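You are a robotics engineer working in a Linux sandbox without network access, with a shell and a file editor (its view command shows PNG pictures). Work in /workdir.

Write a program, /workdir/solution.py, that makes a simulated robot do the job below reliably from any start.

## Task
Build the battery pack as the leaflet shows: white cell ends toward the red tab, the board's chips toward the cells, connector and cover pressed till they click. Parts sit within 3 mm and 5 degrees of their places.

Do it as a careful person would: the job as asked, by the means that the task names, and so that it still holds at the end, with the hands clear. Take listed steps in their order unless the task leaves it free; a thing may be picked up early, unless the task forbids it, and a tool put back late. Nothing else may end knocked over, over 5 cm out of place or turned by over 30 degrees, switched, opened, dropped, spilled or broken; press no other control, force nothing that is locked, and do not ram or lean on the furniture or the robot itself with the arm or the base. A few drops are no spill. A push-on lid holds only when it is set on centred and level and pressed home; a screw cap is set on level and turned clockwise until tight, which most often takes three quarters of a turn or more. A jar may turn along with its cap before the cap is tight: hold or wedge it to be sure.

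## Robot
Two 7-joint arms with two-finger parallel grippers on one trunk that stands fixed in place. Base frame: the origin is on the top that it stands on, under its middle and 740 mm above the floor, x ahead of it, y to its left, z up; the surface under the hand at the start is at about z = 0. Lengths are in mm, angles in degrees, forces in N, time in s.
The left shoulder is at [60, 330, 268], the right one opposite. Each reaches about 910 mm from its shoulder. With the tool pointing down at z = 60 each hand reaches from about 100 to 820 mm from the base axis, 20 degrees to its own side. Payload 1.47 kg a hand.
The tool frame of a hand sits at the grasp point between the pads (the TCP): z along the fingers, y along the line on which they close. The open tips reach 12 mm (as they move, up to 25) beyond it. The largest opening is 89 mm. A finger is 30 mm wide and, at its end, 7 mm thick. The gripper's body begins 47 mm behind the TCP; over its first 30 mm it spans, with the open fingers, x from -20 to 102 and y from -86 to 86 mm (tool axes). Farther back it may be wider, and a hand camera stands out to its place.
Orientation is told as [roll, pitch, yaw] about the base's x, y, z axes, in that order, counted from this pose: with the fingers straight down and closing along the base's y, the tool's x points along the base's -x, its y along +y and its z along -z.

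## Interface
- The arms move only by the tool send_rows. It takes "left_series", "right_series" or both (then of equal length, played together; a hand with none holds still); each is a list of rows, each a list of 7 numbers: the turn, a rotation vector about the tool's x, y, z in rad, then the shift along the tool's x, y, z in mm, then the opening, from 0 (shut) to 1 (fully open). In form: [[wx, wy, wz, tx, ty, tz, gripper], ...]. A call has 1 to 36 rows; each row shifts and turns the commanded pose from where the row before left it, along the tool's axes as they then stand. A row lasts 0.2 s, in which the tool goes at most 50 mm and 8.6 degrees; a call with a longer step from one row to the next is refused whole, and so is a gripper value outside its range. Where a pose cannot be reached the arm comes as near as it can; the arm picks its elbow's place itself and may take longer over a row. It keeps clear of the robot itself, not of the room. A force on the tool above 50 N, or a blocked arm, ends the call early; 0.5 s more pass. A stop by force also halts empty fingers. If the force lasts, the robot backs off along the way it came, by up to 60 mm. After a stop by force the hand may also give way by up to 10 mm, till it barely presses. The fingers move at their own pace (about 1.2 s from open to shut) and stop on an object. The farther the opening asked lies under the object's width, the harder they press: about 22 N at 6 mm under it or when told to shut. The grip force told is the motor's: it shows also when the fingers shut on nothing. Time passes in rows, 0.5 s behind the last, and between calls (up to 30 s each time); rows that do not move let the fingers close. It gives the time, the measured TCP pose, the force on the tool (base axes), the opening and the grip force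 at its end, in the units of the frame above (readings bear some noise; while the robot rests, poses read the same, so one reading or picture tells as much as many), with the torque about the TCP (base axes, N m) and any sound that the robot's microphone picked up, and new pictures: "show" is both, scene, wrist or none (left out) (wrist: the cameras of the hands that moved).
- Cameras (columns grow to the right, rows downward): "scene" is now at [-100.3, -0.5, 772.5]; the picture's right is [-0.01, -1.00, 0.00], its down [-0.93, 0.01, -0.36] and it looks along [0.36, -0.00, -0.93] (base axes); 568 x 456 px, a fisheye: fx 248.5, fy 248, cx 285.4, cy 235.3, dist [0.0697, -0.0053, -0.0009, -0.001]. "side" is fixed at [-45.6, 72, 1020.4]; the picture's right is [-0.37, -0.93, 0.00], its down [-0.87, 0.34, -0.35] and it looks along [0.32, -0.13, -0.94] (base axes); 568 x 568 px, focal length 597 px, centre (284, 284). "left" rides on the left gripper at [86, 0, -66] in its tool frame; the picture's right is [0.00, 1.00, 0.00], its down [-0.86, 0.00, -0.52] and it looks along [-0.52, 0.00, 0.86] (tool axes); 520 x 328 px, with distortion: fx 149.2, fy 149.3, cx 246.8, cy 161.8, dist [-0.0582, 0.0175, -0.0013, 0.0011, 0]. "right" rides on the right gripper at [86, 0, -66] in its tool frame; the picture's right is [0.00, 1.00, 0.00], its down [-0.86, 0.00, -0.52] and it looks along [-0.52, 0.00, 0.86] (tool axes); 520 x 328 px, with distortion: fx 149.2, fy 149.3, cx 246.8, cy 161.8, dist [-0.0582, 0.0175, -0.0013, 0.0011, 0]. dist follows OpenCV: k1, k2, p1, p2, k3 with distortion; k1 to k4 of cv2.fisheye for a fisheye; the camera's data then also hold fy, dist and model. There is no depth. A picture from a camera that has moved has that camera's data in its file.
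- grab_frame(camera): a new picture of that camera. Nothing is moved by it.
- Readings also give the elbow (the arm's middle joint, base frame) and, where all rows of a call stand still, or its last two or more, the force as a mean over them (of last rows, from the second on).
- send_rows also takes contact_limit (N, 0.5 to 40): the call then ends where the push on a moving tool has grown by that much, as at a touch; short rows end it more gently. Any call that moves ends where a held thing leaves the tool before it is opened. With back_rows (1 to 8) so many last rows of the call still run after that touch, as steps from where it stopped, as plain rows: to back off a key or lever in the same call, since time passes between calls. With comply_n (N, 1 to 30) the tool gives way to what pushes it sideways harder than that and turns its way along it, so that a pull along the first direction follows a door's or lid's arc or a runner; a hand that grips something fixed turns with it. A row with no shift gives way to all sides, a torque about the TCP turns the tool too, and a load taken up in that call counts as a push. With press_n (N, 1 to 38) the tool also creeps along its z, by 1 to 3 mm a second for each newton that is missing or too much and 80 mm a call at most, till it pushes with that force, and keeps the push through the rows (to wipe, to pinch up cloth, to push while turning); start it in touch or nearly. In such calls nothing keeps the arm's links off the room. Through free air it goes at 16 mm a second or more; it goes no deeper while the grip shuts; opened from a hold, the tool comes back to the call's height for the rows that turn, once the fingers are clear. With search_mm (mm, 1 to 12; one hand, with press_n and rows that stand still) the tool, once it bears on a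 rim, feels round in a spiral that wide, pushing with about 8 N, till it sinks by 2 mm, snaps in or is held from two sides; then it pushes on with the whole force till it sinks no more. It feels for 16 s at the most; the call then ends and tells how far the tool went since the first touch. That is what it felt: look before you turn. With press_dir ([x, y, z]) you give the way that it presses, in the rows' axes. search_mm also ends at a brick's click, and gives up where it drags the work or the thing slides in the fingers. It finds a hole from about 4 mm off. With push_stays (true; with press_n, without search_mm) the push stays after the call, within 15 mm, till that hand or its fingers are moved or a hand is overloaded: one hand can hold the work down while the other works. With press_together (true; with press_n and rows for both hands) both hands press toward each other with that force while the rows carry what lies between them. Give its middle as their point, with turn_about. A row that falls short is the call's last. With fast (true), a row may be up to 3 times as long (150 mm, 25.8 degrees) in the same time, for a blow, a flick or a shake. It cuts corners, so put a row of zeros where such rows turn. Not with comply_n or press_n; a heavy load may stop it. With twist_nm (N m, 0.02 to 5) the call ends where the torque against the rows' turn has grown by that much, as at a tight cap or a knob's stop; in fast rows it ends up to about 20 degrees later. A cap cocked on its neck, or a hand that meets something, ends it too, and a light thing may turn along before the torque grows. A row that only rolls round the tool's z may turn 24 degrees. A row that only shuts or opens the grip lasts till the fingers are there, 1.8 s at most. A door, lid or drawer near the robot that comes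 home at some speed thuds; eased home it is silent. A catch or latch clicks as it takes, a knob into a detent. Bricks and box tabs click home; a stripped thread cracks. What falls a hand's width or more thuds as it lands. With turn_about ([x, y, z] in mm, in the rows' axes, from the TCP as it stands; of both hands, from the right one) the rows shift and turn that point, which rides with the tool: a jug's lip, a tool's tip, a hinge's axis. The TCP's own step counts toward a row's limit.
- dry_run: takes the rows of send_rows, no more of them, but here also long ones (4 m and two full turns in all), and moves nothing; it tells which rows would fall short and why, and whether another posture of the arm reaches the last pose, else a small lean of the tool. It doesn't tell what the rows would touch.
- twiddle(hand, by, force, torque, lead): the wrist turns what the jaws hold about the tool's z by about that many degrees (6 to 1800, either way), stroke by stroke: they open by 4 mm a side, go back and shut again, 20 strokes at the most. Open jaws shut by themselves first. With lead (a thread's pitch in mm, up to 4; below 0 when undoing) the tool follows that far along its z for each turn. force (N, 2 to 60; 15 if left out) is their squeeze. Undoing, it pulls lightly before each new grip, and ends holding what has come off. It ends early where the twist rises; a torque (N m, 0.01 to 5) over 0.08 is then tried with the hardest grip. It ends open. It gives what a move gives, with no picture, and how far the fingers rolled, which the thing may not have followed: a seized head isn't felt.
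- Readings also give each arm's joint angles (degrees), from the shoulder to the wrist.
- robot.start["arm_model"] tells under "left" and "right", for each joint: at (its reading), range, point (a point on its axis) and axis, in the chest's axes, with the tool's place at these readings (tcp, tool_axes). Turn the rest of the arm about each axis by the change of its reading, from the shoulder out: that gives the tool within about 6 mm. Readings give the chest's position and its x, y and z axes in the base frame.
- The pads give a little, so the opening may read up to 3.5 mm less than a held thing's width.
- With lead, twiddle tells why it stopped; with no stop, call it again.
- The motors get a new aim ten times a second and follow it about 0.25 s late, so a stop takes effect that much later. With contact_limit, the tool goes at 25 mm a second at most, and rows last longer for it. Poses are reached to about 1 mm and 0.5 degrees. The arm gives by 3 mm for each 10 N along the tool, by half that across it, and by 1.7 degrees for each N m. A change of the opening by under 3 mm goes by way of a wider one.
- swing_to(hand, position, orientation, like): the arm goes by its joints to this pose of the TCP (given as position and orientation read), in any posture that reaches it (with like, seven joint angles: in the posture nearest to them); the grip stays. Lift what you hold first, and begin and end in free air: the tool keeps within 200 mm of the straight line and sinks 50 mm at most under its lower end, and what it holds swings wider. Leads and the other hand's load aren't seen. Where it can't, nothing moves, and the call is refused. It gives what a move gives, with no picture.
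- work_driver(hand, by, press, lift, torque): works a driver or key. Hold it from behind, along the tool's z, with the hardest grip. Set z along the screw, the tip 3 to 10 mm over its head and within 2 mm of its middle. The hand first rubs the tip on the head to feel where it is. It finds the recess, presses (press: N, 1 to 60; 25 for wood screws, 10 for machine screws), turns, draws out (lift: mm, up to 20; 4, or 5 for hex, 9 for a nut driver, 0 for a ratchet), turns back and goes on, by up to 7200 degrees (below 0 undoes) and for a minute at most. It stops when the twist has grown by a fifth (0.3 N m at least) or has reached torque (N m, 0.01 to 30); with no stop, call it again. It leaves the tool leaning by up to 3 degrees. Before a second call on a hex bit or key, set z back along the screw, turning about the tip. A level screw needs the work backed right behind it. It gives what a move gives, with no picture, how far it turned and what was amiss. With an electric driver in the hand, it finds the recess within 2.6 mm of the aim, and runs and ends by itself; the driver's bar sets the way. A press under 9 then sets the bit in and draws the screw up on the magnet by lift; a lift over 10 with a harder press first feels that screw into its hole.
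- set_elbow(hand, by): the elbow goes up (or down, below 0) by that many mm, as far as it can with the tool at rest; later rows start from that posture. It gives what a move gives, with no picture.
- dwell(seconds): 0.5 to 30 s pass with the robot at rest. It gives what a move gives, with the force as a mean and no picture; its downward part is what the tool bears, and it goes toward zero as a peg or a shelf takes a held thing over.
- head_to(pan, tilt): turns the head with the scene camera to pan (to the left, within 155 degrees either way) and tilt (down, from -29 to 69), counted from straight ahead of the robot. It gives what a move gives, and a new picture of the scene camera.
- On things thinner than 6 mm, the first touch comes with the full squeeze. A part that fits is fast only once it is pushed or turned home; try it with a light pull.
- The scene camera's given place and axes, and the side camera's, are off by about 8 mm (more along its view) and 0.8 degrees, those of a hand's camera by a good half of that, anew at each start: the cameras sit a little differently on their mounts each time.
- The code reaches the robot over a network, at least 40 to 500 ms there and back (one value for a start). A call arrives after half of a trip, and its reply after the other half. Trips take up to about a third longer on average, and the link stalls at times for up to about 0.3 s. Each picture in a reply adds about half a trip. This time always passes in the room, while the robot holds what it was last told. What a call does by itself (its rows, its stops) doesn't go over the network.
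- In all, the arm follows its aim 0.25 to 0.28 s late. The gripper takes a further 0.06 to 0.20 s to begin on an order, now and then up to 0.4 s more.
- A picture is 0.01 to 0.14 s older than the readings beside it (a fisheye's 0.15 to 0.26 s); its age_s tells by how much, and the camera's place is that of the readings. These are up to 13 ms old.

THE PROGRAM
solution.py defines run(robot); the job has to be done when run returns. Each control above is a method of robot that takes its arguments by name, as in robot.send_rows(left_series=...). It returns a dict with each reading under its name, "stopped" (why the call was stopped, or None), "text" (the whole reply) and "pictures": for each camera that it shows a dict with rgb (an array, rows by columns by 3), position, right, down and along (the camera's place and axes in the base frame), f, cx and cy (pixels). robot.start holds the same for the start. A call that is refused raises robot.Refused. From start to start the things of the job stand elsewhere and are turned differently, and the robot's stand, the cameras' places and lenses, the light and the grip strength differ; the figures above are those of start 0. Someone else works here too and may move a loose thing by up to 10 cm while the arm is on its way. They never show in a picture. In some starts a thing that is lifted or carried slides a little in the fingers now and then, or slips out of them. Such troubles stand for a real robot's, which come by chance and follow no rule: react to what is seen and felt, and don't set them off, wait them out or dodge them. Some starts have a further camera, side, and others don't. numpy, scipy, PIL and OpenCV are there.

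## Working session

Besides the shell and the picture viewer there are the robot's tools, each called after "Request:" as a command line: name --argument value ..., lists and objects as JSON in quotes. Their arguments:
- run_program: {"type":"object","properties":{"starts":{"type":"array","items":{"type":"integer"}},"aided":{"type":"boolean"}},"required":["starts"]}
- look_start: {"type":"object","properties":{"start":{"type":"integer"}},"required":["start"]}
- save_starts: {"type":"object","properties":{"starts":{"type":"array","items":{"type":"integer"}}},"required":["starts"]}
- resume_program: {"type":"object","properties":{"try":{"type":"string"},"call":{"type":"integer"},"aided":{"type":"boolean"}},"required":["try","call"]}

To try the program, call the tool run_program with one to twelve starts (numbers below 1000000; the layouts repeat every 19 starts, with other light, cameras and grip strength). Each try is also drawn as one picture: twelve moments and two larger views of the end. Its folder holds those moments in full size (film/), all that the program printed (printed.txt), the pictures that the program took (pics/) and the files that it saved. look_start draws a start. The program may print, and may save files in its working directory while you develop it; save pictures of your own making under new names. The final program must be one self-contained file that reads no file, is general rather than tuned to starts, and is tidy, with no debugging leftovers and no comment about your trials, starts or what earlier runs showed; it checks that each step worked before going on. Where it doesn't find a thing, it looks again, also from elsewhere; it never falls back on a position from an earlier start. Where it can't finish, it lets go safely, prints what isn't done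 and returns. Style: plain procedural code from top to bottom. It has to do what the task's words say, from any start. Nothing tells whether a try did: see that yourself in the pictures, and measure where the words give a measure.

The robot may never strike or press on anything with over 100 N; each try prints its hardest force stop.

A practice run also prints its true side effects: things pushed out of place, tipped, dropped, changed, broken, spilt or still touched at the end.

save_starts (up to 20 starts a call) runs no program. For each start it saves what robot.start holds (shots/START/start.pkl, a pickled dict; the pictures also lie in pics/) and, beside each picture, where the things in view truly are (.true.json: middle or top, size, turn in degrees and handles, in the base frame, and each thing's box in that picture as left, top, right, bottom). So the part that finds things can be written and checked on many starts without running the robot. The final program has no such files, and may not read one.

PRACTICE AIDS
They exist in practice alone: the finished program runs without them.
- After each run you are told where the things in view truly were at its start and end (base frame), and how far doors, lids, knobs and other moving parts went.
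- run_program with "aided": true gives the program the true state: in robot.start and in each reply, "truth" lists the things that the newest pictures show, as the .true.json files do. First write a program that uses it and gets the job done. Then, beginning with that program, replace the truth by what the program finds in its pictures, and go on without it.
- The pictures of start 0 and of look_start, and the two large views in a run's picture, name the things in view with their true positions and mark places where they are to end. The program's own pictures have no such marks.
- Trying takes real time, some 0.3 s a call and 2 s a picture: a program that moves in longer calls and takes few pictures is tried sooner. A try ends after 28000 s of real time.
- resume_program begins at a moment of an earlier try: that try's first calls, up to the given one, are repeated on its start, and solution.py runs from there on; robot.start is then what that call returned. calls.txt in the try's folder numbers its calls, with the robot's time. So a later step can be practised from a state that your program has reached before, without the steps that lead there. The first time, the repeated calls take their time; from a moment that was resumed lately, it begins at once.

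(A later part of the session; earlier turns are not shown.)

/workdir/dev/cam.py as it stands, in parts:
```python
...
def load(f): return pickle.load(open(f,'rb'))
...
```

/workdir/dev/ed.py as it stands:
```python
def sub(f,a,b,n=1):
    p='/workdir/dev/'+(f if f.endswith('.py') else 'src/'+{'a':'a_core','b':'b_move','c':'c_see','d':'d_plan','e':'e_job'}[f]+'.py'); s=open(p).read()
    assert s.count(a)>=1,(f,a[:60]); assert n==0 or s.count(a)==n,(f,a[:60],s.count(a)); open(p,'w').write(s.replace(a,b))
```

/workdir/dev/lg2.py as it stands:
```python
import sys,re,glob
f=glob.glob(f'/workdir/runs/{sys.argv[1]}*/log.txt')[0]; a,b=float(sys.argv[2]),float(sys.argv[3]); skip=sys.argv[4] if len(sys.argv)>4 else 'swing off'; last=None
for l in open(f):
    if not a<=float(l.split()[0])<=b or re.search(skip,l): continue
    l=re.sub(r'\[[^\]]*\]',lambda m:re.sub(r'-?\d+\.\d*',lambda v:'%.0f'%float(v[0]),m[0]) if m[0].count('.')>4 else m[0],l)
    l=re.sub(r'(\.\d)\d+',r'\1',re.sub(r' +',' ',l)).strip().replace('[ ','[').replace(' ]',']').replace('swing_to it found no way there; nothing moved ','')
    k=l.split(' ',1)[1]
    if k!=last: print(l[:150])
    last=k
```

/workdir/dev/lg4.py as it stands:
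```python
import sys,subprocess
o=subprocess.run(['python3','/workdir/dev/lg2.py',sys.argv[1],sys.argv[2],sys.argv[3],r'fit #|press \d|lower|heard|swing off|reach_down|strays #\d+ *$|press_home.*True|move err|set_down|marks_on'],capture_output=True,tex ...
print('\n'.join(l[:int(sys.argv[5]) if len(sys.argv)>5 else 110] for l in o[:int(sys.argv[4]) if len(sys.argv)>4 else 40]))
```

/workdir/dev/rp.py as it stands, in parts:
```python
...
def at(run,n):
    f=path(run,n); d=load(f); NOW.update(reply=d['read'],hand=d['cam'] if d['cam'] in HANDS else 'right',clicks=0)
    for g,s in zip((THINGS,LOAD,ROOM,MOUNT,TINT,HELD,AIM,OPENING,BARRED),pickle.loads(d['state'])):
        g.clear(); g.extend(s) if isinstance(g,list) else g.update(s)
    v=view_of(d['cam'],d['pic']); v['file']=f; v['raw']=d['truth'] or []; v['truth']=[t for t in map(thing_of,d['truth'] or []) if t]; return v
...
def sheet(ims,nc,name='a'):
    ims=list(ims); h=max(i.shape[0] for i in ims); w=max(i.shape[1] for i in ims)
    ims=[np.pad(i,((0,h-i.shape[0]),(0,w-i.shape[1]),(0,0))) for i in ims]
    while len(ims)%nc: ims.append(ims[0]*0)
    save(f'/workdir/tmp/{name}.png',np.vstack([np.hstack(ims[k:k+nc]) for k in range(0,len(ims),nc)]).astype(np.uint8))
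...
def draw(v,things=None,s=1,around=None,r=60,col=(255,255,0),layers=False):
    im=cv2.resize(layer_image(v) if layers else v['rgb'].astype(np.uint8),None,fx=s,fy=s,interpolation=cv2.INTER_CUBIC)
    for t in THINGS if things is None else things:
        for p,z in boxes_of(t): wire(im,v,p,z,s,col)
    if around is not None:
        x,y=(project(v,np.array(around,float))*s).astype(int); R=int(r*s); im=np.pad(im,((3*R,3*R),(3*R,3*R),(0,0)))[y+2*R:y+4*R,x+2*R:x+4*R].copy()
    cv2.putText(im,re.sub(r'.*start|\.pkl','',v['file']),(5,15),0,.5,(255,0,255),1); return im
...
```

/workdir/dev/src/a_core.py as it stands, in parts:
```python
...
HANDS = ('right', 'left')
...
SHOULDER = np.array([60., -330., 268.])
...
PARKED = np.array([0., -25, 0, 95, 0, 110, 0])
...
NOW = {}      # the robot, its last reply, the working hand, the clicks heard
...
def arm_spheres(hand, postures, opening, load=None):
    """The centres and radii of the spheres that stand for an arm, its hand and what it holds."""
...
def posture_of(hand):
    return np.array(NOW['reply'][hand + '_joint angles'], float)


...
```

```bash
cd /workdir/dev; sed -n 300,720p src/e_job.py
```

```text
    elif not any(put_aside(way, 45) for way in pick_ways([thing], fetching_grips(thing['kind']))[:2]):
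        forget(thing)
        shove(part_of(thing), thing['pose'])
        lose_sight(thing)


def look_from(pose, yaws, leans=(0,)):
    """A close view of a small part, from whichever of these sides a hand can take it; None if there is none."""
    choices = [(4 * rank, at_height(pose, HOVER) @ turn('z', yaw) @ shift(30) @ turn('y', -lean) @ DOWN)
               for yaw in yaws for rank, lean in enumerate(leans)]
    for hand in (NOW['hand'], OTHER[NOW['hand']]):
        posture = nearest_way(hand, choices, posture_of(hand))
        if posture is not None:
            use(hand)
            set_opening(hand, max(OPENING[hand], 40))
            travel(hand, posture)
            return look(hand)
    return None


def top_side(view, thing):
    """The turn about its length that sets a flat part upright, by its chips or contacts; None if either will do."""
    if thing['kind'] == 'flat board':
        marks = [marks_on(view, thing['pose'] @ shift(0, y, 1), 90) for y in (3, -3)]
        if marks[1] > max(marks[0], 0.15):
            thing['pose'] = thing['pose'] @ turn('z', 180)
        return -90 if max(marks) > 0.15 else 90
    if thing['kind'] == 'flat connector':
        views = {side: look_from(thing['pose'], [side], (30, 15, 0)) for side in (90, -90)}
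        marks = {side: marks_on(view, thing['pose'] @ shift(y=-side / 11), 28) if view else 0.05
                 for side, view in views.items()}
        return max(marks, key=marks.get)
    return None


def inspect(kind, pose, overview):
    """Look along a stray part on the table to see whether it stands or lies, and where. Tells whether it is there."""
    view = look_from(pose, (0, 180)) or look_from(pose, (45, 135, 225, 315)) or overview
    found = [(fit([view], thing, (2, 1))[0][0], thing) for stance in ('flat ' + kind, kind)
             for thing, fitted in sightings(view, stance, pose[:2, 3], 30) if fitted]
    share, thing = max(found, key=lambda pair: pair[0], default=(0, None))
    if share > 0.7:
        thing['pose'] = pointing_like(thing['pose'], pose)
        thing['upright'] = top_side(view, thing)
        THINGS.append(thing)
    return share > 0.7


def pointing_like(pose, other):
    return pose if pose[:3, 0] @ other[:3, 0] > 0 else pose @ turn('z', 180)


def shove(kind, pose):
    """Push a stray part along its length with shut fingers, out of a place that leaves no room for a grip."""
    stray = 'stray ' + kind
    grips = [grip for lean in (-15, -30) for grip in pinches(stray, 0, SIZE[kind][0] / 2 + 9, lean, 0)]
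    way = low_way(stray, pose, grips, (0.8, 4.8, 8, 11), 42)
    if way:
        with contextlib.suppress(Setback):
            reach_over(way)
            reach_down(way)
            move(way['hand'], shift(*42 * way['ahead']) @ AIM[way['hand']], step=4, contact_limit=12)
        rise(way['hand'], HOVER)


def lift_off(kind, pose):
    """Try to take a stray part off what it lies on and put it on the open table. Tells whether that was done."""
    stray = 'stray ' + kind
    places = [PINCH[kind]] if kind in PINCH else [(0, share * SIZE[kind][0]) for share in (0, 0.28, -0.28)]
    grips = [grip for place in places for grip in pinches(stray, *place, spare=28 if kind == 'cover' else 18)]
    way = low_way(stray, pose, grips, (0, 4) if kind == 'board' else (0, 4, 10.5, 12.5, 19, 21.5), 0)
    if way is None and kind == 'board':
        shove(kind, pose)
    if way is None:
        return False
    try:
        reach_over(way)
        reach_down(way)
        grip_and_lift(way['hand'], way['thing'], inverse(way['grip']['pose']), way['grip']['shut'])
    except Setback:
        rise(way['hand'], HOVER)
        return False
    put_away(way['hand'])
    return True


def strays(view, kind, point, last):
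    """Where a part that got away may lie in a view of a point, the likeliest pose first."""
    stray, lying = 'stray ' + kind, 'stray cover' if kind == 'cover' else 'flat ' + kind
    found = matches(view, stray, point, 250, screens(stray))
    found += [match for holder in of_kind('holder') if kind == 'plate' for match in plates_on(view, holder)]
    found.sort(key=lambda match: min(apart(match[1], last), 150) / 600 - match[0])
    return [pointing_like(laid_down(view, lying, pose), last) for score, pose, _ in found if score > 0.55]


def rests_on(kinds, pose, size=(0, 0, 0)):
    """Whether something of this size and pose lies on a thing of one of these kinds, in whole or in part."""
    points = apply(at_height(pose, 0), np.linspace((-0.5, 0, 0), (0.5, 0, 0), 9) * size)
    return any(box_gap(points, *boxes_of(thing)[0]).min() < max(size[1] / 2, 8)
               for thing in THINGS if thing['kind'] in kinds)


def in_slot(slot, fixture='holder'):
    return {'kind': slot[0], 'pose': the(fixture)['pose'] @ level(*slot[1], slot[2]), 'slot': slot, 'fixture': fixture}


def retrieve(seat):
    """Get back a small part that is missing: from its slot or seat, from what it fell on, or from the table."""
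    kind, lost = seat[0], LOST[seat[0]]
    last, homes = lost['pose'], [in_slot(lost['slot'], lost['fixture'])] if 'slot' in lost else []
    over_seat = in_slot((kind, np.add(seat[1], (0, 0, 4)), seat[2][0]), 'shell')
    near = [home for home in [*homes, over_seat] if math.dist(home['pose'][:2, 3], last[:2, 3]) < 20]
    for count, aside, places in ((2, 0, near), (2, 4, near), (12, 0, []), (4, -4, homes), (12, 7, [over_seat])):
        for way in pick_ways(places, fitting_grips(kind))[:1]:
            with contextlib.suppress(Setback):
                pick(way, 'seated')
                return put_away(way['hand']) if kind == 'plate' else None
            rise(way['hand'], HOVER)
        for point in places_to_look(last)[:count]:
            view = look_down_on(point)
            for pose in strays(view, kind, point, last)[:2] if view else ():
                if not rests_on(FIXTURES, pose) and inspect(kind, pose, view) or lift_off(kind, pose @ shift(y=aside)):
                    return None
        for place, side in itertools.product(places, (13, -13) if kind == 'plate' else ()):
            if lift_off(kind, place['pose'] @ shift(y=side)):
                return None
    raise Failure(f'the {kind} that got away cannot be had back')


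def free_cover():
    """Take the cover off what it fell on, if it lies on something."""
    last = LOST['cover']['pose']
    view = look_down_on(last[:2, 3])
    for pose in strays(view, 'cover', last[:2, 3], last)[:1] if view else ():
        if rests_on(SHOWS_ON['stray cover'], pose, SIZE['cover']):
            lift_off('cover', pose)


def feel_for_cell():
    """Pinch along the top of the filled bays, where a cell that fell does not show against the others."""
    for x in sorted({x for kind, (x, _, _), _ in LOAD['shell'] if kind == 'cell'}, reverse=True):
        if any(lift_off('cell', the('shell')['pose'] @ shift(x + along, -2)) for along in (-12, 25)):
            return


# ---------------------------------------------------------------- building

def is_filled(seat):
    return any(part[:2] == seat[:2] for part in LOAD['shell'])


def come_over(hand, way):
    """Bring the hand over a seat and look at the shell. Tells the tool's pose at the seat."""
    shell = the('shell')
    if not shell.get('views'):
        look_at_whole(hand, shell, way[1])
    travel(hand, way[1])
    look_closely(hand, shell)
    shell['views'] = []
    move(hand, at_height(shell['pose'] @ way[2], HOVER))
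    check_held(hand)
    return shell['pose'] @ way[2]


def slot_in(hand, kind, pose, clicks):
    """Push the held part down into its seat, a little to the sides if it rides on a rim."""
    for x, y in NUDGES:
        line_up(hand, shift(z=20 if kind == 'cover' else 14) @ pose @ shift(x, y))
        lower(hand, shift(z=-6) @ pose @ shift(x, y), 8)
        short = press(hand, 18 if kind == 'cover' else 6) - pose[2, 3]
        check_held(hand)
        if NOW['clicks'] > clicks or (kind != 'cover' and abs(short) < (3 if kind == 'connector' else 5)):
            return
        if short < 0:
            break
    raise Setback(f'the {kind} does not go into its seat')


def press_home(hand, seat, clicks):
    """Press on a part with shut fingers.

    Tells how far its top stands above where it should be, whether it is home, and on which side along the tool's x
    it stands higher.
    """
    kind, middle, _ = seat
    top = (the('shell')['pose'] @ shift(*middle))[2, 3] + SIZE[kind][2] / 2
    pose = at_height(AIM[hand], top + np.abs(AIM[hand][2, :3]) @ (15, 0, tip_reach(0)))
    move(hand, shift(z=13) @ pose)
    set_opening(hand, 0)
    lower(hand, shift(z=-5) @ pose, 4)
    for force in (6, 14, 24, 34) if kind in ('connector', 'cover') else (5, 14):
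        excess = press(hand, force) - pose[2, 3]
        home = NOW['clicks'] > clicks if kind in ('connector', 'cover') else abs(excess + 0.5) < 2
        if home or not -2.5 < excess < 5:
            break
    side = np.sign(pose[:3, 1] @ NOW['reply'][hand + '_moment'])
    move(hand, shift(z=13) @ pose, step=5)
    return excess, home, side


def push_in(hand, seat, pose):
    """Slot the held part in and press it home; one that stays high or does not click is taken out again."""
    kind, held, clicks = seat[0], HELD[hand][1], NOW['clicks']
    slot_in(hand, kind, pose, clicks)
    thing = let_go(hand, GRIP[kind][3])
    excess, home, side = press_home(hand, seat, clicks)
    if excess < -2.5:
        raise Setback(f'the {kind} is not in its seat')
    if not home:
        set_opening(hand, GRIP[kind][3] + 3)
        lower(hand, at_height(AIM[hand], pose[2, 3] + max(excess, 3.5)), 6)
        grip_and_lift(hand, thing, shift(x=1.3 * side) @ held)
        raise Setback(f'the {kind} did not go home')
    rise(hand, HOVER)


def let_down(hand, pose):
    """Go down over a cell's bay as far as the plates let the fingers. Tells whether nothing was in the way."""
    line_up(hand, shift(z=24) @ pose)
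    return lower(hand, shift(z=12.3) @ pose, 6) < 4


def cell_is_home(hand, seat):
    """Press on a cell in its bay and look at it. Tells whether it lies all the way down and the right way round."""
    down = press_home(hand, seat, NOW['clicks'])[1]
    rise(hand, HOVER)
    set_opening(hand, GRIP['cell'][2])
    home = the('shell')['pose'] @ shift(*seat[1])
    cell = {'kind': 'cell', 'pose': home}
    return down and track([look(hand)], cell, (4, 1)) and apart(cell['pose'], home) < 3.5


def lay_cell(hand, seat, pose):
    """Let the held cell down between its plates and let it drop home."""
    if not let_down(hand, pose):
        raise Setback('something is in the way of the cell')
    check_held(hand)
    let_go(hand, GRIP['cell'][3])
    if not cell_is_home(hand, seat):
        raise Setback('the cell did not drop into its bay')


def settle(pose):
    """Centre a cell that fell into a free bay the right way round. Tells whether it is home there."""
    shell, local = the('shell')['pose'], inverse(the('shell')['pose']) @ pose
    bays = [seat for seat in SEATS if seat[0] == 'cell' and math.dist(seat[1][:2], local[:2, 3]) < 7]
    for seat, hand in itertools.product(bays, (NOW['hand'], OTHER[NOW['hand']])):
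        way = seat_way(hand, fitting_grips('cell')[0]['pose'], seat, shell)
        if way and not is_filled(seat) and abs(heading(local[:3, 0])) < 10:
            use(hand)
            set_opening(hand, 86)
            if let_down(hand, come_over(hand, way)):
                set_opening(hand, SIZE['cell'][0] - 1)
                set_opening(hand, GRIP['cell'][3])
            home = cell_is_home(hand, seat)
            if home:
                LOAD['shell'].append((*seat[:2], 0))
            return home
    return False


def insert(hand, seat):
    """Put the held part into its seat and make sure that it is home."""
    kind = seat[0]
    way = seat_way(hand, inverse(HELD[hand][1]), seat, the('shell')['pose'])
    if way is None:
        put_away(hand)
        raise Setback(f'the {hand} hand cannot put the {kind} in')
    if kind == 'cell':
        lay_cell(hand, seat, come_over(hand, way))
    else:
        push_in(hand, seat, come_over(hand, way))


def account_for(seat):
    """Make sure that it is known where all parts of a seat's kind are."""
    kind = seat[0]
    if kind in PINCH and kind in LOST:
        retrieve(seat)
        return
    if kind == 'cover' and kind in LOST:
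        free_cover()
    search([kind])
    if kind == 'cell' and missing(kind) > 0:
        feel_for_cell()
        search([kind])


def pick_for(seat):
    """Pick a part up with a hand that can put it in its seat; an awkward one is only put where that is easy."""
    kind = seat[0]
    things = of_kind(kind) + [in_slot(slot) for slot in LOAD['holder'] if slot[0] == kind]
    if not things:
        raise Setback(f'no {kind} is to be found')
    way = direct_way(things, seat)
    if way['cost'] > 6 and kind in LEANS:
        way = direct_way(things, seat, LEANS[kind])
    if way['cost'] > 10:
        for other in pick_ways([thing for thing in things if 'slot' not in thing], fetching_grips(kind))[:1]:
            if other['cost'] < way['cost'] - 4 and put_aside(
                    other, 40, lambda spot: direct_way([{'kind': kind, 'pose': spot}], seat)['cost'] < 6):
                return
    if way['seat cost'] > 6 and make_room():
        return
    if way['cost'] == math.inf:
        BARRED.clear()
        lose_sight(the('holder') if 'slot' in things[0] else things[0])
    pick(way, 'seated')
    if kind == 'cell':
        check_cell(way['hand'])


def fetch(seat):
    """Do the next thing that is needed to get a part for a seat into a hand."""
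    kind = seat[0]
    if not LOAD['shell'] and make_room():
        for hand in HANDS:
            calibrate(hand)
    if kind != 'cover' and not the('shell').get('views'):
        look_at_whole(NOW['hand'], the('shell'), posture_of(NOW['hand']))
    if missing(kind, exact=False) > 0:
        account_for(seat)
    if HELD or kind in PINCH and missing(kind, exact=False) > 0:
        return
    fallen = [cell for cell in of_kind('cell') if rests_on(['shell'], cell['pose'])]
    if fallen:
        forget(fallen[0])
        if not settle(fallen[0]['pose']):
            lift_off('cell', fallen[0]['pose'] @ shift(*RANDOM.uniform(-2, 2, 2)))
    elif of_kind('flat ' + kind):
        pick_flat(the('flat ' + kind))
    else:
        pick_for(seat)


def fill(seat):
    """Fill one seat."""
    for _ in range(8):
        hand = next(iter(HELD), None)
        if hand is None:
            fetch(seat)
        elif HELD[hand][0]['kind'] == seat[0]:
            insert(hand, seat)
            LOAD['shell'].append((*seat[:2], seat[2][0]))
        else:
            put_away(hand)
        if is_filled(seat):
            BARRED.clear()
            return
    raise Setback(f'no {seat[0]} came to hand')


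def persist(step, *arguments):
    """Do a step, and again after each setback; a part that keeps failing is laid down and taken anew."""
    for attempt in range(20):
        try:
            for hand in HANDS if attempt else ():
                rise(hand, HOVER)
                check_held(hand)
            if attempt % 4 == 3 and HELD:
                put_away(next(iter(HELD)))
            return step(*arguments)
        except (Setback, NOW['robot'].Refused) as setback:
            reason = setback
    raise Failure(str(reason))


def withdraw():
    """Lay down what is still held and take both hands away from the work."""
    for hand in HANDS:
        rise(hand, HOVER)
        if hand in HELD:
            put_away(hand)
        park(hand)


def prepare():
    """Find out how the room and the things stand, and how the cameras sit."""
    survey()
    for hand in HANDS:
        view_of(hand, NOW['robot'].start['pictures'][hand])
    persist(withdraw)
    view = survey()
    for kind in FIXTURES:
        notice(view, kind, (0, 0), 1000)
    LOST['shell'] = the('shell')
    search(['shell'])
    views = [view for hand in HANDS for view in persist(calibrate, hand)]
    for leaflet in of_kind('leaflet'):
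        track(views, leaflet, (32, 16, 8, 4, 1), least=0)
    for thing in THINGS:
        thing['rough'] = thing['kind'] not in ('shell', 'leaflet')
    search(LOOSE)


def run(robot):
    """Build the pack, seat by seat."""
    NOW.update(robot=robot, reply=robot.start, hand='right', clicks=0)
    LOAD.update(holder=list(SLOTS), shell=[])
    for hand in HANDS:
        AIM[hand], OPENING[hand] = tool(hand), 88.5
    try:
        prepare()
        for seat in SEATS:
            if not is_filled(seat):
                persist(fill, seat)
    except Failure as failure:
        print(f'Stopped: {failure}. Not built in:', ', '.join(seat[0] for seat in SEATS if not is_filled(seat)))
    try:
        persist(withdraw)
    except Failure as failure:
        print(f'The hands are not put away: {failure}.')
```

```bash
cd /workdir/dev; cat rooms.py; cat z_dev.py; cat rp.py; ls /workdir; ls /workdir/runs 2>/dev/null | tail -20
```

```text
from rp import *
import ast
RO={}; LF={}
for f in glob.glob('/workdir/runs/01[5-8]*/log.txt'):
    s=int(re.search(r'start(\d+)',f)[1]); l=[l for l in open(f) if 'measure_table' in l]
    RO[s%19]=ast.literal_eval(l[-1].split('measure_table')[1].strip())
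for L in range(19):
    st=load(f'/workdir/shots/{L}/start.pkl'); NOW.update(reply=st); MOUNT.clear(); TINT.clear(); HELD.clear(); THINGS.clear(); LOAD.update(holder=list(SLOTS),shell=[])
    ROOM.update(back=-400, front=1000, right=-1000, left=1000); v=view_of('scene',st['pictures']['scene']); measure_table(v)
    if L not in RO: RO[L]=dict(ROOM); print('from shot',L,RO[L])
    try: LF[L]=leaflet_of(L)
    except Exception:
        notice(v,'leaflet',(0,0),1000); LF[L]=THINGS[0]['pose'] if THINGS else shift(RO[L]['front']-205); print('leaflet',L,len(THINGS),pp(LF[L]))
pickle.dump((RO,LF),open('/workdir/tmp/rooms.pkl','wb')); print({L:RO[L]['right'] for L in sorted(RO)})


# ---------------------------------------------------------------- development only
import pickle, time
np.set_printoptions(linewidth=200, precision=1, suppress=True)
LOG = open('log.txt', 'w')
def log(*a):
    print('%6.1f' % NOW['reply']['t'], *a, file=LOG, flush=True)
COUNT=[0]
_view_of=view_of
def view_of(camera,picture):
    COUNT[0]+=1; r=NOW['reply']
    pickle.dump({'pic':picture,'truth':r.get('truth'),'read':{k:v for k,v in r.items() if k not in('pictures','text','truth')},'cam':camera,'held':{h:(v[0]['kind'],v[1]) for h,v in HELD.items()},
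      'state':pickle.dumps(([{k:v for k,v in t.items() if k not in('views','origin')} for t in THINGS],LOAD,ROOM,MOUNT,TINT,{h:({k:v for k,v in t.items() if k not in('views','origin')},p) for h,(t,p) in HELD.items()},AIM,OPENING,BARRED))},open('%03d_%s.pkl'%(COUNT[0],camera),'wb'))
    return _view_of(camera,picture)
_call=call
def call(control,**a):
    try: r=_call(control,**a)
    except NOW['robot'].Refused as e:
        log('REFUSED',control,str(e)[:150],np.array(a.get('like',0)),posture_of(a.get('hand','left'))); raise
    if control=='swing_to':
        d=np.abs(posture_of(a['hand'])-a['like']).max()
        if d>3 or r['stopped']: log('  swing off',d,np.array(a['like']),posture_of(a['hand']),r['stopped'])
    elif r['stopped'] and 'contact_limit' not in a: log('  STOP',r['stopped'])
    if r.get('heard'): log('  heard',r['heard'])
    return r
_move=move
def move(hand,pose,**k):
    q=posture_of(hand); d=apart(AIM[hand],pose); ok=_move(hand,pose,**k); e=apart(tool(hand),pose)
    if (e>3 and not NOW['reply']['stopped'] and 'press_n' not in k) or np.abs(posture_of(hand)-q).max()>8+d/3: log('  move err %.1f d %.0f'%(e,d),q,posture_of(hand))
    return ok
_travel=travel
def travel(hand,goal):
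    try: _travel(hand,goal)
    except Setback:
        log('  no travel',hand,posture_of(hand),goal,gaps_of(hand,[posture_of(hand),goal],OPENING[hand],HELD.get(hand),posture_of(OTHER[hand])).ravel()); raise
class Setback(Exception):
    def __init__(s,m): super().__init__(m); log('SETBACK',m,'#%d'%COUNT[0])
def pp(P): return '(%.1f %.1f %.1f|%.1f)'%(*P[:3,3],heading(P[:3,0]))
_fit=fit
def fit(views,thing,reaches,with_mount=False):
    b=thing['pose']; r=_fit(views,thing,reaches,with_mount)
    log('    fit #%d'%COUNT[0],thing['kind'],pp(thing['pose']),'d',pp(inverse(b)@thing['pose']),(np.array(r[0])*100).astype(int),'%.0f'%r[1]); return r
def wrap_log(name,show):
    f=globals()[name]
    def g(*a,**k):
        r=f(*a,**k); log(name,show(r,*a,**k)); return r
    globals()[name]=g
def pre_log(name,show):
    f=globals()[name]
    def g(*a,**k):
        log(name,show(*a,**k)); return f(*a,**k)
    globals()[name]=g
wrap_log('press',lambda r,h,f:'%g N -> z %.1f F %s M %s'%(f,r,NOW['reply'][h+'_wrist_force'],(np.array(NOW['reply'][h+'_moment'])@tool(h)[:3,:3]).round(2).tolist()))
wrap_log('press_home',lambda r,h,s,c:'%s %.1f %s %d'%(s[0],*r))
wrap_log('lower',lambda r,h,p,l:'z %.1f of %.1f %s'%(tool(h)[2,3],p[2,3],bool(NOW['reply']['stopped'])))
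wrap_log('search',lambda r,k:str({x:missing(x) for x in k if missing(x)})+' '+' '.join(t['kind'][:2]+'(%.0f,%.0f)'%tuple(t['pose'][:2,3]) for t in THINGS if t['kind'] in k))
wrap_log('measure_table',lambda r,v:str({k:int(x) for k,x in ROOM.items()}))
pre_log('pick',lambda w,u:'%s %s cost %.1f grip %.1f %s %s'%(w['thing']['kind'],w['hand'],w['cost'],w['grip']['cost'],pp(w['thing']['pose']),w['above']))
pre_log('set_down',lambda h,s,o:pp(s[1]))
wrap_log('fill',lambda r,s:'DONE %d %s'%(len(LOAD['shell']),s[0]))

wrap_log('settle',lambda r,c:'%s %s'%(pp(c),r))
wrap_log('inspect',lambda r,k,p,o:'%s %s -> %s'%(k,pp(p),[(t['kind'],pp(t['pose']),t.get('upright')) for t in THINGS[-1:] if r]))
pre_log('shove',lambda k,p:k+pp(p))
wrap_log('lift_off',lambda r,k,p:'%s %s %s'%(k,pp(p),r))
wrap_log('strays',lambda r,v,k,p,l:'#%d '%COUNT[0]+' '.join(pp(p) for p in r))
wrap_log('marks_on',lambda r,v,p,l:'%.3f'%r)
wrap_log('meeting',lambda r,g,h,k:'%s %s %s'%(g,*r[0]))
pre_log('reach_down',lambda w:'%s %s'%(w['thing']['kind'],pp(w['thing']['pose'])))
pre_log('retrieve',lambda s:s[0]+' '+pp(LOST[s[0]]['pose']))
"""replay helpers: restore the program's state at a logged picture"""
import sys,glob,re,time,os,pickle; sys.path.insert(0,'/workdir/dev')
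from cam import load,save
from layouts import truth as truth0
D='/workdir/dev/'
exec(compile(''.join(open(f).read() for f in sorted(glob.glob(D+'src/*.py'))),'sol','exec'),globals())
np.set_printoptions(linewidth=200,precision=1,suppress=True)
KIND={'battery shell':'shell','battery cell':'cell','battery cover':'cover','connector block':'connector','contact plate':'plate','protection board':'board','slotted plate holder':'holder','ribbed cell holder':'rack'}
def thing_of(o):
    k=KIND.get(o['name'])
    if not k: return None
    P=level(*o['centre'],o['yaw'])
    if k=='shell': P=P@shift(-8.5,-11.2,0)
    if k=='plate' and o['size'][0]<o['size'][1]: P=P@turn('z',90)
    if k in('holder','rack'): P=at_height(P,2)
    return {'kind':k,'pose':P}
def pp(P): return '(%.1f %.1f %.1f|%.1f)'%(*P[:3,3],heading(P[:3,0]))
def path(run,n): return glob.glob(f'/workdir/runs/{run}*/{n:03d}_*.pkl')[0]
def at(run,n):
    f=path(run,n); d=load(f); NOW.update(reply=d['read'],hand=d['cam'] if d['cam'] in HANDS else 'right',clicks=0)
    for g,s in zip((THINGS,LOAD,ROOM,MOUNT,TINT,HELD,AIM,OPENING,BARRED),pickle.loads(d['state'])):
        g.clear(); g.extend(s) if isinstance(g,list) else g.update(s)
    v=view_of(d['cam'],d['pic']); v['file']=f; v['raw']=d['truth'] or []; v['truth']=[t for t in map(thing_of,d['truth'] or []) if t]; return v
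def layout(s): return [t for t in map(thing_of,truth0(s%19)) if t]
COL={'table':(90,130,200),'green':(0,220,0),'red':(255,0,0),'navy':(0,0,255),'pale':(255,255,200),'dark':(0,0,0)}
def layer_image(v): return np.clip(sum(v['layers'][k][...,None]*np.array(c) for k,c in COL.items()),0,255).astype(np.uint8)
def sheet(ims,nc,name='a'):
    ims=list(ims); h=max(i.shape[0] for i in ims); w=max(i.shape[1] for i in ims)
    ims=[np.pad(i,((0,h-i.shape[0]),(0,w-i.shape[1]),(0,0))) for i in ims]
    while len(ims)%nc: ims.append(ims[0]*0)
    save(f'/workdir/tmp/{name}.png',np.vstack([np.hstack(ims[k:k+nc]) for k in range(0,len(ims),nc)]).astype(np.uint8))
def wire(im,v,pose,size,s,col):
    C=box_corners(pose,size)
    for a,b in itertools.combinations(range(8),2):
        if bin(a^b).count('1')==1:
            L=np.linspace(C[a],C[b],12)
            if apply(inverse(v['pose']),L)[:,2].min()>5: cv2.polylines(im,[((project(v,L)+.5)*s*8-4).astype(np.int32)],False,col,1,cv2.LINE_AA,3)
def draw(v,things=None,s=1,around=None,r=60,col=(255,255,0),layers=False):
    im=cv2.resize(layer_image(v) if layers else v['rgb'].astype(np.uint8),None,fx=s,fy=s,interpolation=cv2.INTER_CUBIC)
    for t in THINGS if things is None else things:
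        for p,z in boxes_of(t): wire(im,v,p,z,s,col)
    if around is not None:
        x,y=(project(v,np.array(around,float))*s).astype(int); R=int(r*s); im=np.pad(im,((3*R,3*R),(3*R,3*R),(0,0)))[y+2*R:y+4*R,x+2*R:x+4*R].copy()
    cv2.putText(im,re.sub(r'.*start|\.pkl','',v['file']),(5,15),0,.5,(255,0,255),1); return im
STARTS=tuple(int(re.search(r"\d+",os.path.basename(f))[0]) for f in sorted(glob.glob("/workdir/tmp/mount*.pkl")))
def files(s,tag='*',run='012'): return sorted(glob.glob(f'/workdir/runs/{run}_start{s}/[0-9][0-9][0-9]_{tag}.pkl'))
def old_world(s):
    THINGS.clear(); MOUNT.clear(); TINT.clear(); HELD.clear(); LOAD.update(holder=list(SLOTS),shell=[]); OPENING.update(left=88,right=88)
    ROOM.update(right=-560,left=560,back=-50,front=700); MOUNT.update(load(f'/workdir/tmp/mount{s}.pkl')[0])
def old(f):
    d=load(f); NOW['reply']=d['read']; HELD.clear()
    for h,(k,P) in d['held'].items(): HELD[h]=({'kind':k},P)
    v=view_of(d['cam'],d['pic']); v['truth']=[t for t in map(thing_of,d['truth']) if t]; v['file']=f; return v
def leaflet_of(s):
    o=[o for T in [truth0(s%19)]+[load(f)['truth'] for f in files(s)[:8]] for o in T if o['name']=='leaflet'][0]; return level(*o['centre'][:2],0,wrap(o['yaw']+90+90)%180-90)@shift(-96,0,0)
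def marks(im,v,t,s,reach=1):
    P,N=edge_marks(v,t,reach,screens(t['kind'])); W=apply(t['pose'],P); e=np.sum(apply(inverse(v['pose']),W)*N,1)
    for p,x in zip(project(v,W),e): cv2.circle(im,tuple(((p+.5)*s).astype(int)),1,(255,0,255) if np.isnan(x) else (255,255,0) if abs(x)<.8 else (255,0,0),-1)
    return im
dev
pics
runs
shots
solution.py
start0
tmp
035_start111
036_start111
037_start209
037_start210
037_start211
037_start212
037_start213
037_start214
037_start215
037_start216
037_start217
037_start218
037_start225
037_start226
038_start218
039_start228
039_start229
039_start231
039_start232
039_start233
```

```bash
cd /workdir/dev; export OMP_NUM_THREADS=1; for f in /workdir/runs/0{2,3}*/log.txt; do echo $(echo $f | sed 's/.*runs.//;s/.log.txt//') $(grep measure_table $f | head -2 | sed "s/.*measure_table//;s/[{}':,a-z]//g" | tr '\n' '|'); done | awk 'NF>5' | tail -50
cat > t21.py <<'E'
from rp import *
v=at('039_start229',1); sheet([draw(v,[]),draw(v,[],layers=True)],2)
for h in HANDS:
    c,r=arm_spheres(h,posture_of(h),88); print(h,posture_of(h),(c[0,:,1]-r).min(),(c[0,:,0]+r).max())
c,r=arm_spheres('right',PARKED,88); print((c[0,:,1]-r).min())
for L in range(19):
    st=load(f'/workdir/shots/{L}/start.pkl'); NOW['reply']=st
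    c,r=arm_spheres('right',posture_of('right'),88); print(L,int((c[0,:,1]-r).min()),int((c[0,:,0]+r).max()),st['right_position'],st['left_position'])
E
python3 t21.py
```

```text
028_start100 -152 636 -608 616| -152 636 -612 616|
028_start107 -112 656 -572 636| -112 656 -576 628|
028_start109 -60 740 -620 600| -56 748 -620 604|
028_start95 -44 740 -716 496| -44 740 -728 496|
029_start110 -48 724 -616 592| -44 724 -616 592|
029_start111 -60 700 -592 600| -60 704 -592 600|
029_start112 -96 688 -568 664| -96 688 -568 668|
029_start114 -44 728 -520 508| -44 728 -704 508|
029_start127 -100 688 -532 704| -100 688 -532 704|
029_start180 -44 732 -556 652| -44 736 -556 652|
032_start110 -48 724 -616 592| -44 724 -616 592|
032_start111 -60 700 -592 600| -60 704 -592 600|
032_start131 -112 636 -564 624| -112 636 -564 624|
037_start209 -72 680 -692 508| -72 684 -688 508|
037_start210 -96 684 -712 504| -100 688 -724 504|
037_start211 -56 704 -704 496| -56 708 -708 496|
037_start212 -44 728 -560 644| -44 732 -560 644|
037_start213 -48 740 -612 604| -48 740 -612 604|
037_start214 -176 588 -600 608| -176 588 -600 608|
037_start215 -48 720 -612 596| -48 728 -612 596|
037_start216 -180 580 -648 540| -180 580 -648 540|
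037_start217 -112 648 -620 584| -112 652 -620 584|
037_start218 -60 720 -580 644| -60 724 -580 648|
037_start225 -56 724 -632 584| -56 724 -636 584|
037_start226 -108 660 -576 616| -108 660 -572 616|
039_start228 -40 744 -724 468| -40 744 -728 484|
039_start231 -60 692 -536 640| -56 696 -536 644|
039_start232 -60 708 -616 596| -60 712 -616 596|
039_start233 -148 636 -640 580| -152 636 -640 584|
right [-54.  -41.6  36.  133.2  23.1  83.1 151.6] -440.96847677505247 422.1862222613601
left [  25.7    1.5    8.2  113.7   -0.2   64.7 -146.1] -22.192182252235682 503.102378521763
-453.0
0 -547 488 [443.9, -462.3, 262.7] [462.1, 26.1, 339.3]
1 -505 429 [384.2, -419.7, 320.9] [462.6, -15.5, 288.4]
2 -592 445 [401.0, -231.2, 297.5] [503.3, 112.6, 247.2]
3 -476 422 [377.1, -105.1, 335.5] [390.8, 247.7, 323.9]
4 -445 491 [446.4, -122.1, 271.6] [342.1, 190.4, 337.3]
5 -547 397 [352.5, -170.2, 338.2] [413.5, 207.4, 310.8]
6 -561 532 [487.8, -304.0, 248.6] [454.3, 87.9, 279.1]
7 -504 482 [437.5, -150.5, 236.9] [356.5, 162.2, 341.4]
8 -574 509 [464.6, -331.4, 282.0] [384.4, 75.8, 324.7]
9 -502 416 [371.5, -124.0, 300.0] [394.7, 241.7, 304.4]
10 -589 472 [427.9, -340.2, 309.4] [379.3, 97.3, 301.4]
11 -607 426 [382.4, -261.3, 344.9] [493.0, 94.1, 302.2]
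12 -525 478 [433.1, -163.1, 299.1] [409.7, 214.9, 269.0]
13 -442 431 [386.1, -65.9, 314.3] [471.3, 434.3, 235.6]
14 -430 495 [450.4, -105.9, 268.2] [349.8, 175.9, 331.2]
15 -624 413 [368.0, -280.5, 322.4] [461.0, 39.8, 243.9]
16 -515 411 [367.2, -136.2, 334.5] [412.8, 209.1, 285.4]
17 -418 563 [518.8, -60.6, 261.6] [385.1, 256.4, 292.4]
18 -574 383 [338.9, -488.6, 343.7] [462.8, -6.1, 320.5]
```

View /workdir/tmp/a.png

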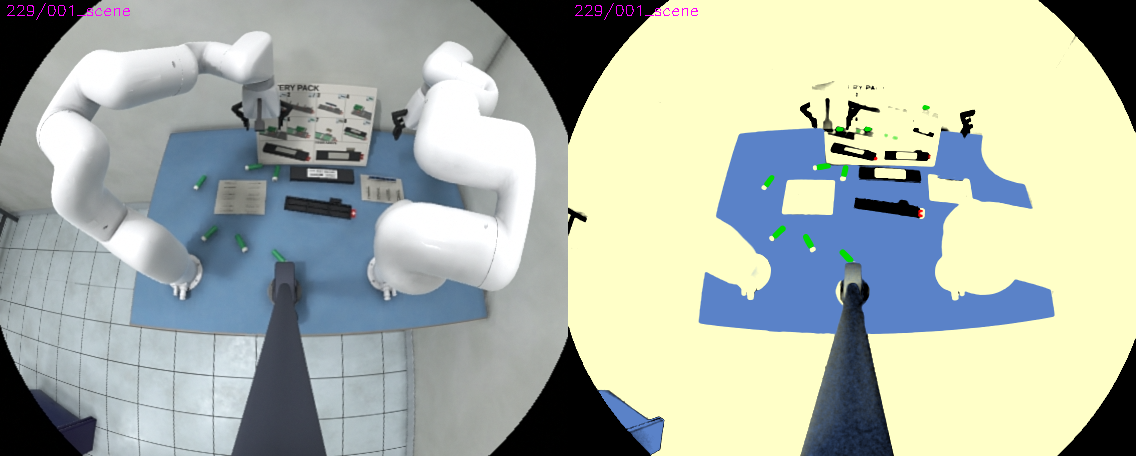

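```bash
cd /workdir/dev; export OMP_NUM_THREADS=1; cat ed.py; python3 - <<'E'
from ed import sub
sub('c','''    """Find the table's edges, erring inward; walls stand along the right one and the front one."""''','''    """Find the table's edges, erring inward; walls stand along the front one and, clear of the arm, the right one."""''')
sub('c','''right=ys[0] + 20, left''','''right=min(ys[0] + 20, SHOULDER[1] - 180), left''')
E
python3 lg4.py 039_start232 0 3000 400 200 | grep -v "^ *[0-9.]* *\(fit\|lower\|press \)" | tail -60
```

```text
def sub(f,a,b,n=1):
    p='/workdir/dev/'+(f if f.endswith('.py') else 'src/'+{'a':'a_core','b':'b_move','c':'c_see','d':'d_plan','e':'e_job'}[f]+'.py'); s=open(p).read()
    assert s.count(a)>=1,(f,a[:60]); assert n==0 or s.count(a)==n,(f,a[:60],s.count(a)); open(p,'w').write(s.replace(a,b))
967.2 strays #109 (373.3 -76.1 1.0|-88.0)
971.0 inspect board (373.3 -76.1 1.0|-88.0) -> [('board', '(371.9 -69.4 9.0|-87.9)', None)]
971.0 SETBACK the board is not where it was last seen #110
971.0 retrieve board (371.9 -69.4 9.0|-87.9)
974.8 strays #111 (371.9 -74.5 1.0|-88.0)
978.7 inspect board (371.9 -74.5 1.0|-88.0) -> []
990.0 SETBACK the board is not where it was last seen #112
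992.3 lift_off board (371.9 -74.5 1.0|-88.0) False
995.4 strays #113 (381.5 -69.4 1.0|-92.0)
1001.5 inspect board (381.5 -69.4 1.0|-92.0) -> [('board', '(371.1 -69.7 9.0|-88.1)', None)]
1001.5 SETBACK the board is not where it was last seen #114
1001.5 retrieve board (371.1 -69.7 9.0|-88.1)
1005.4 strays #115 (373.2 -74.8 1.0|-88.0)
1009.3 inspect board (373.2 -74.8 1.0|-88.0) -> []
1020.9 SETBACK the board is not where it was last seen #116
1023.1 lift_off board (373.2 -74.8 1.0|-88.0) False
1026.2 strays #117 (380.8 -69.8 1.0|-92.0)
1032.2 inspect board (380.8 -69.8 1.0|-92.0) -> [('board', '(371.3 -69.5 9.0|-87.4)', None)]
1032.2 SETBACK the board is not where it was last seen #118
1032.2 retrieve board (371.3 -69.5 9.0|-87.4)
1036.2 strays #119 (371.3 -74.6 1.0|-88.0)
1040.2 inspect board (371.3 -74.6 1.0|-88.0) -> []
1051.9 SETBACK the board is not where it was last seen #120
1054.2 lift_off board (371.3 -74.6 1.0|-88.0) False
1057.2 strays #121 (380.1 -73.7 1.0|-92.0)
1062.6 inspect board (380.1 -73.7 1.0|-92.0) -> [('board', '(371.1 -69.5 9.0|-87.7)', None)]
1062.6 SETBACK the board is not where it was last seen #122
1062.6 retrieve board (371.1 -69.5 9.0|-87.7)
1066.3 strays #123 (373.1 -76.6 1.0|-88.0)
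1070.3 inspect board (373.1 -76.6 1.0|-88.0) -> [('board', '(371.7 -69.4 9.0|-87.9)', None)]
1070.3 SETBACK the board is not where it was last seen #124
1070.3 retrieve board (371.7 -69.4 9.0|-87.9)
1074.2 strays #125 (371.7 -74.4 1.0|-88.0)
1078.1 inspect board (371.7 -74.4 1.0|-88.0) -> []
1089.4 SETBACK the board is not where it was last seen #126
1091.7 lift_off board (371.7 -74.4 1.0|-88.0) False
1094.8 strays #127 (378.4 -73.6 1.0|-92.0)
1100.1 inspect board (378.4 -73.6 1.0|-92.0) -> [('board', '(371.0 -69.4 9.0|-87.9)', None)]
1100.1 SETBACK the board is not where it was last seen #128
1100.1 retrieve board (371.0 -69.4 9.0|-87.9)
1103.9 strays #129 (373.0 -74.5 1.0|-88.0)
1107.9 inspect board (373.0 -74.5 1.0|-88.0) -> []
1119.5 SETBACK the board is not where it was last seen #130
1121.8 lift_off board (373.0 -74.5 1.0|-88.0) False
1124.8 strays #131 (380.6 -69.4 1.0|-92.0)
1130.8 inspect board (380.6 -69.4 1.0|-92.0) -> [('board', '(370.9 -69.5 9.0|-87.8)', None)]
1130.8 SETBACK the board is not where it was last seen #132
1130.8 retrieve board (370.9 -69.5 9.0|-87.8)
1134.8 strays #133 (372.9 -74.5 1.0|-88.0)
1138.7 inspect board (372.9 -74.5 1.0|-88.0) -> []
1150.4 SETBACK the board is not where it was last seen #134
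1152.7 lift_off board (372.9 -74.5 1.0|-88.0) False
1155.7 strays #135 (379.6 -71.6 1.0|-92.0)
1160.9 inspect board (379.6 -71.6 1.0|-92.0) -> [('board', '(371.0 -69.5 9.0|-87.9)', None)]
1160.9 SETBACK the board is not where it was last seen #136
1160.9 retrieve board (371.0 -69.5 9.0|-87.9)
1165.0 strays #137 (373.1 -76.7 1.0|-88.0)
1169.0 inspect board (373.1 -76.7 1.0|-88.0) -> [('board', '(372.1 -69.2 9.0|-88.1)', None)]
1169.0 SETBACK the board is not where it was last seen #138
```

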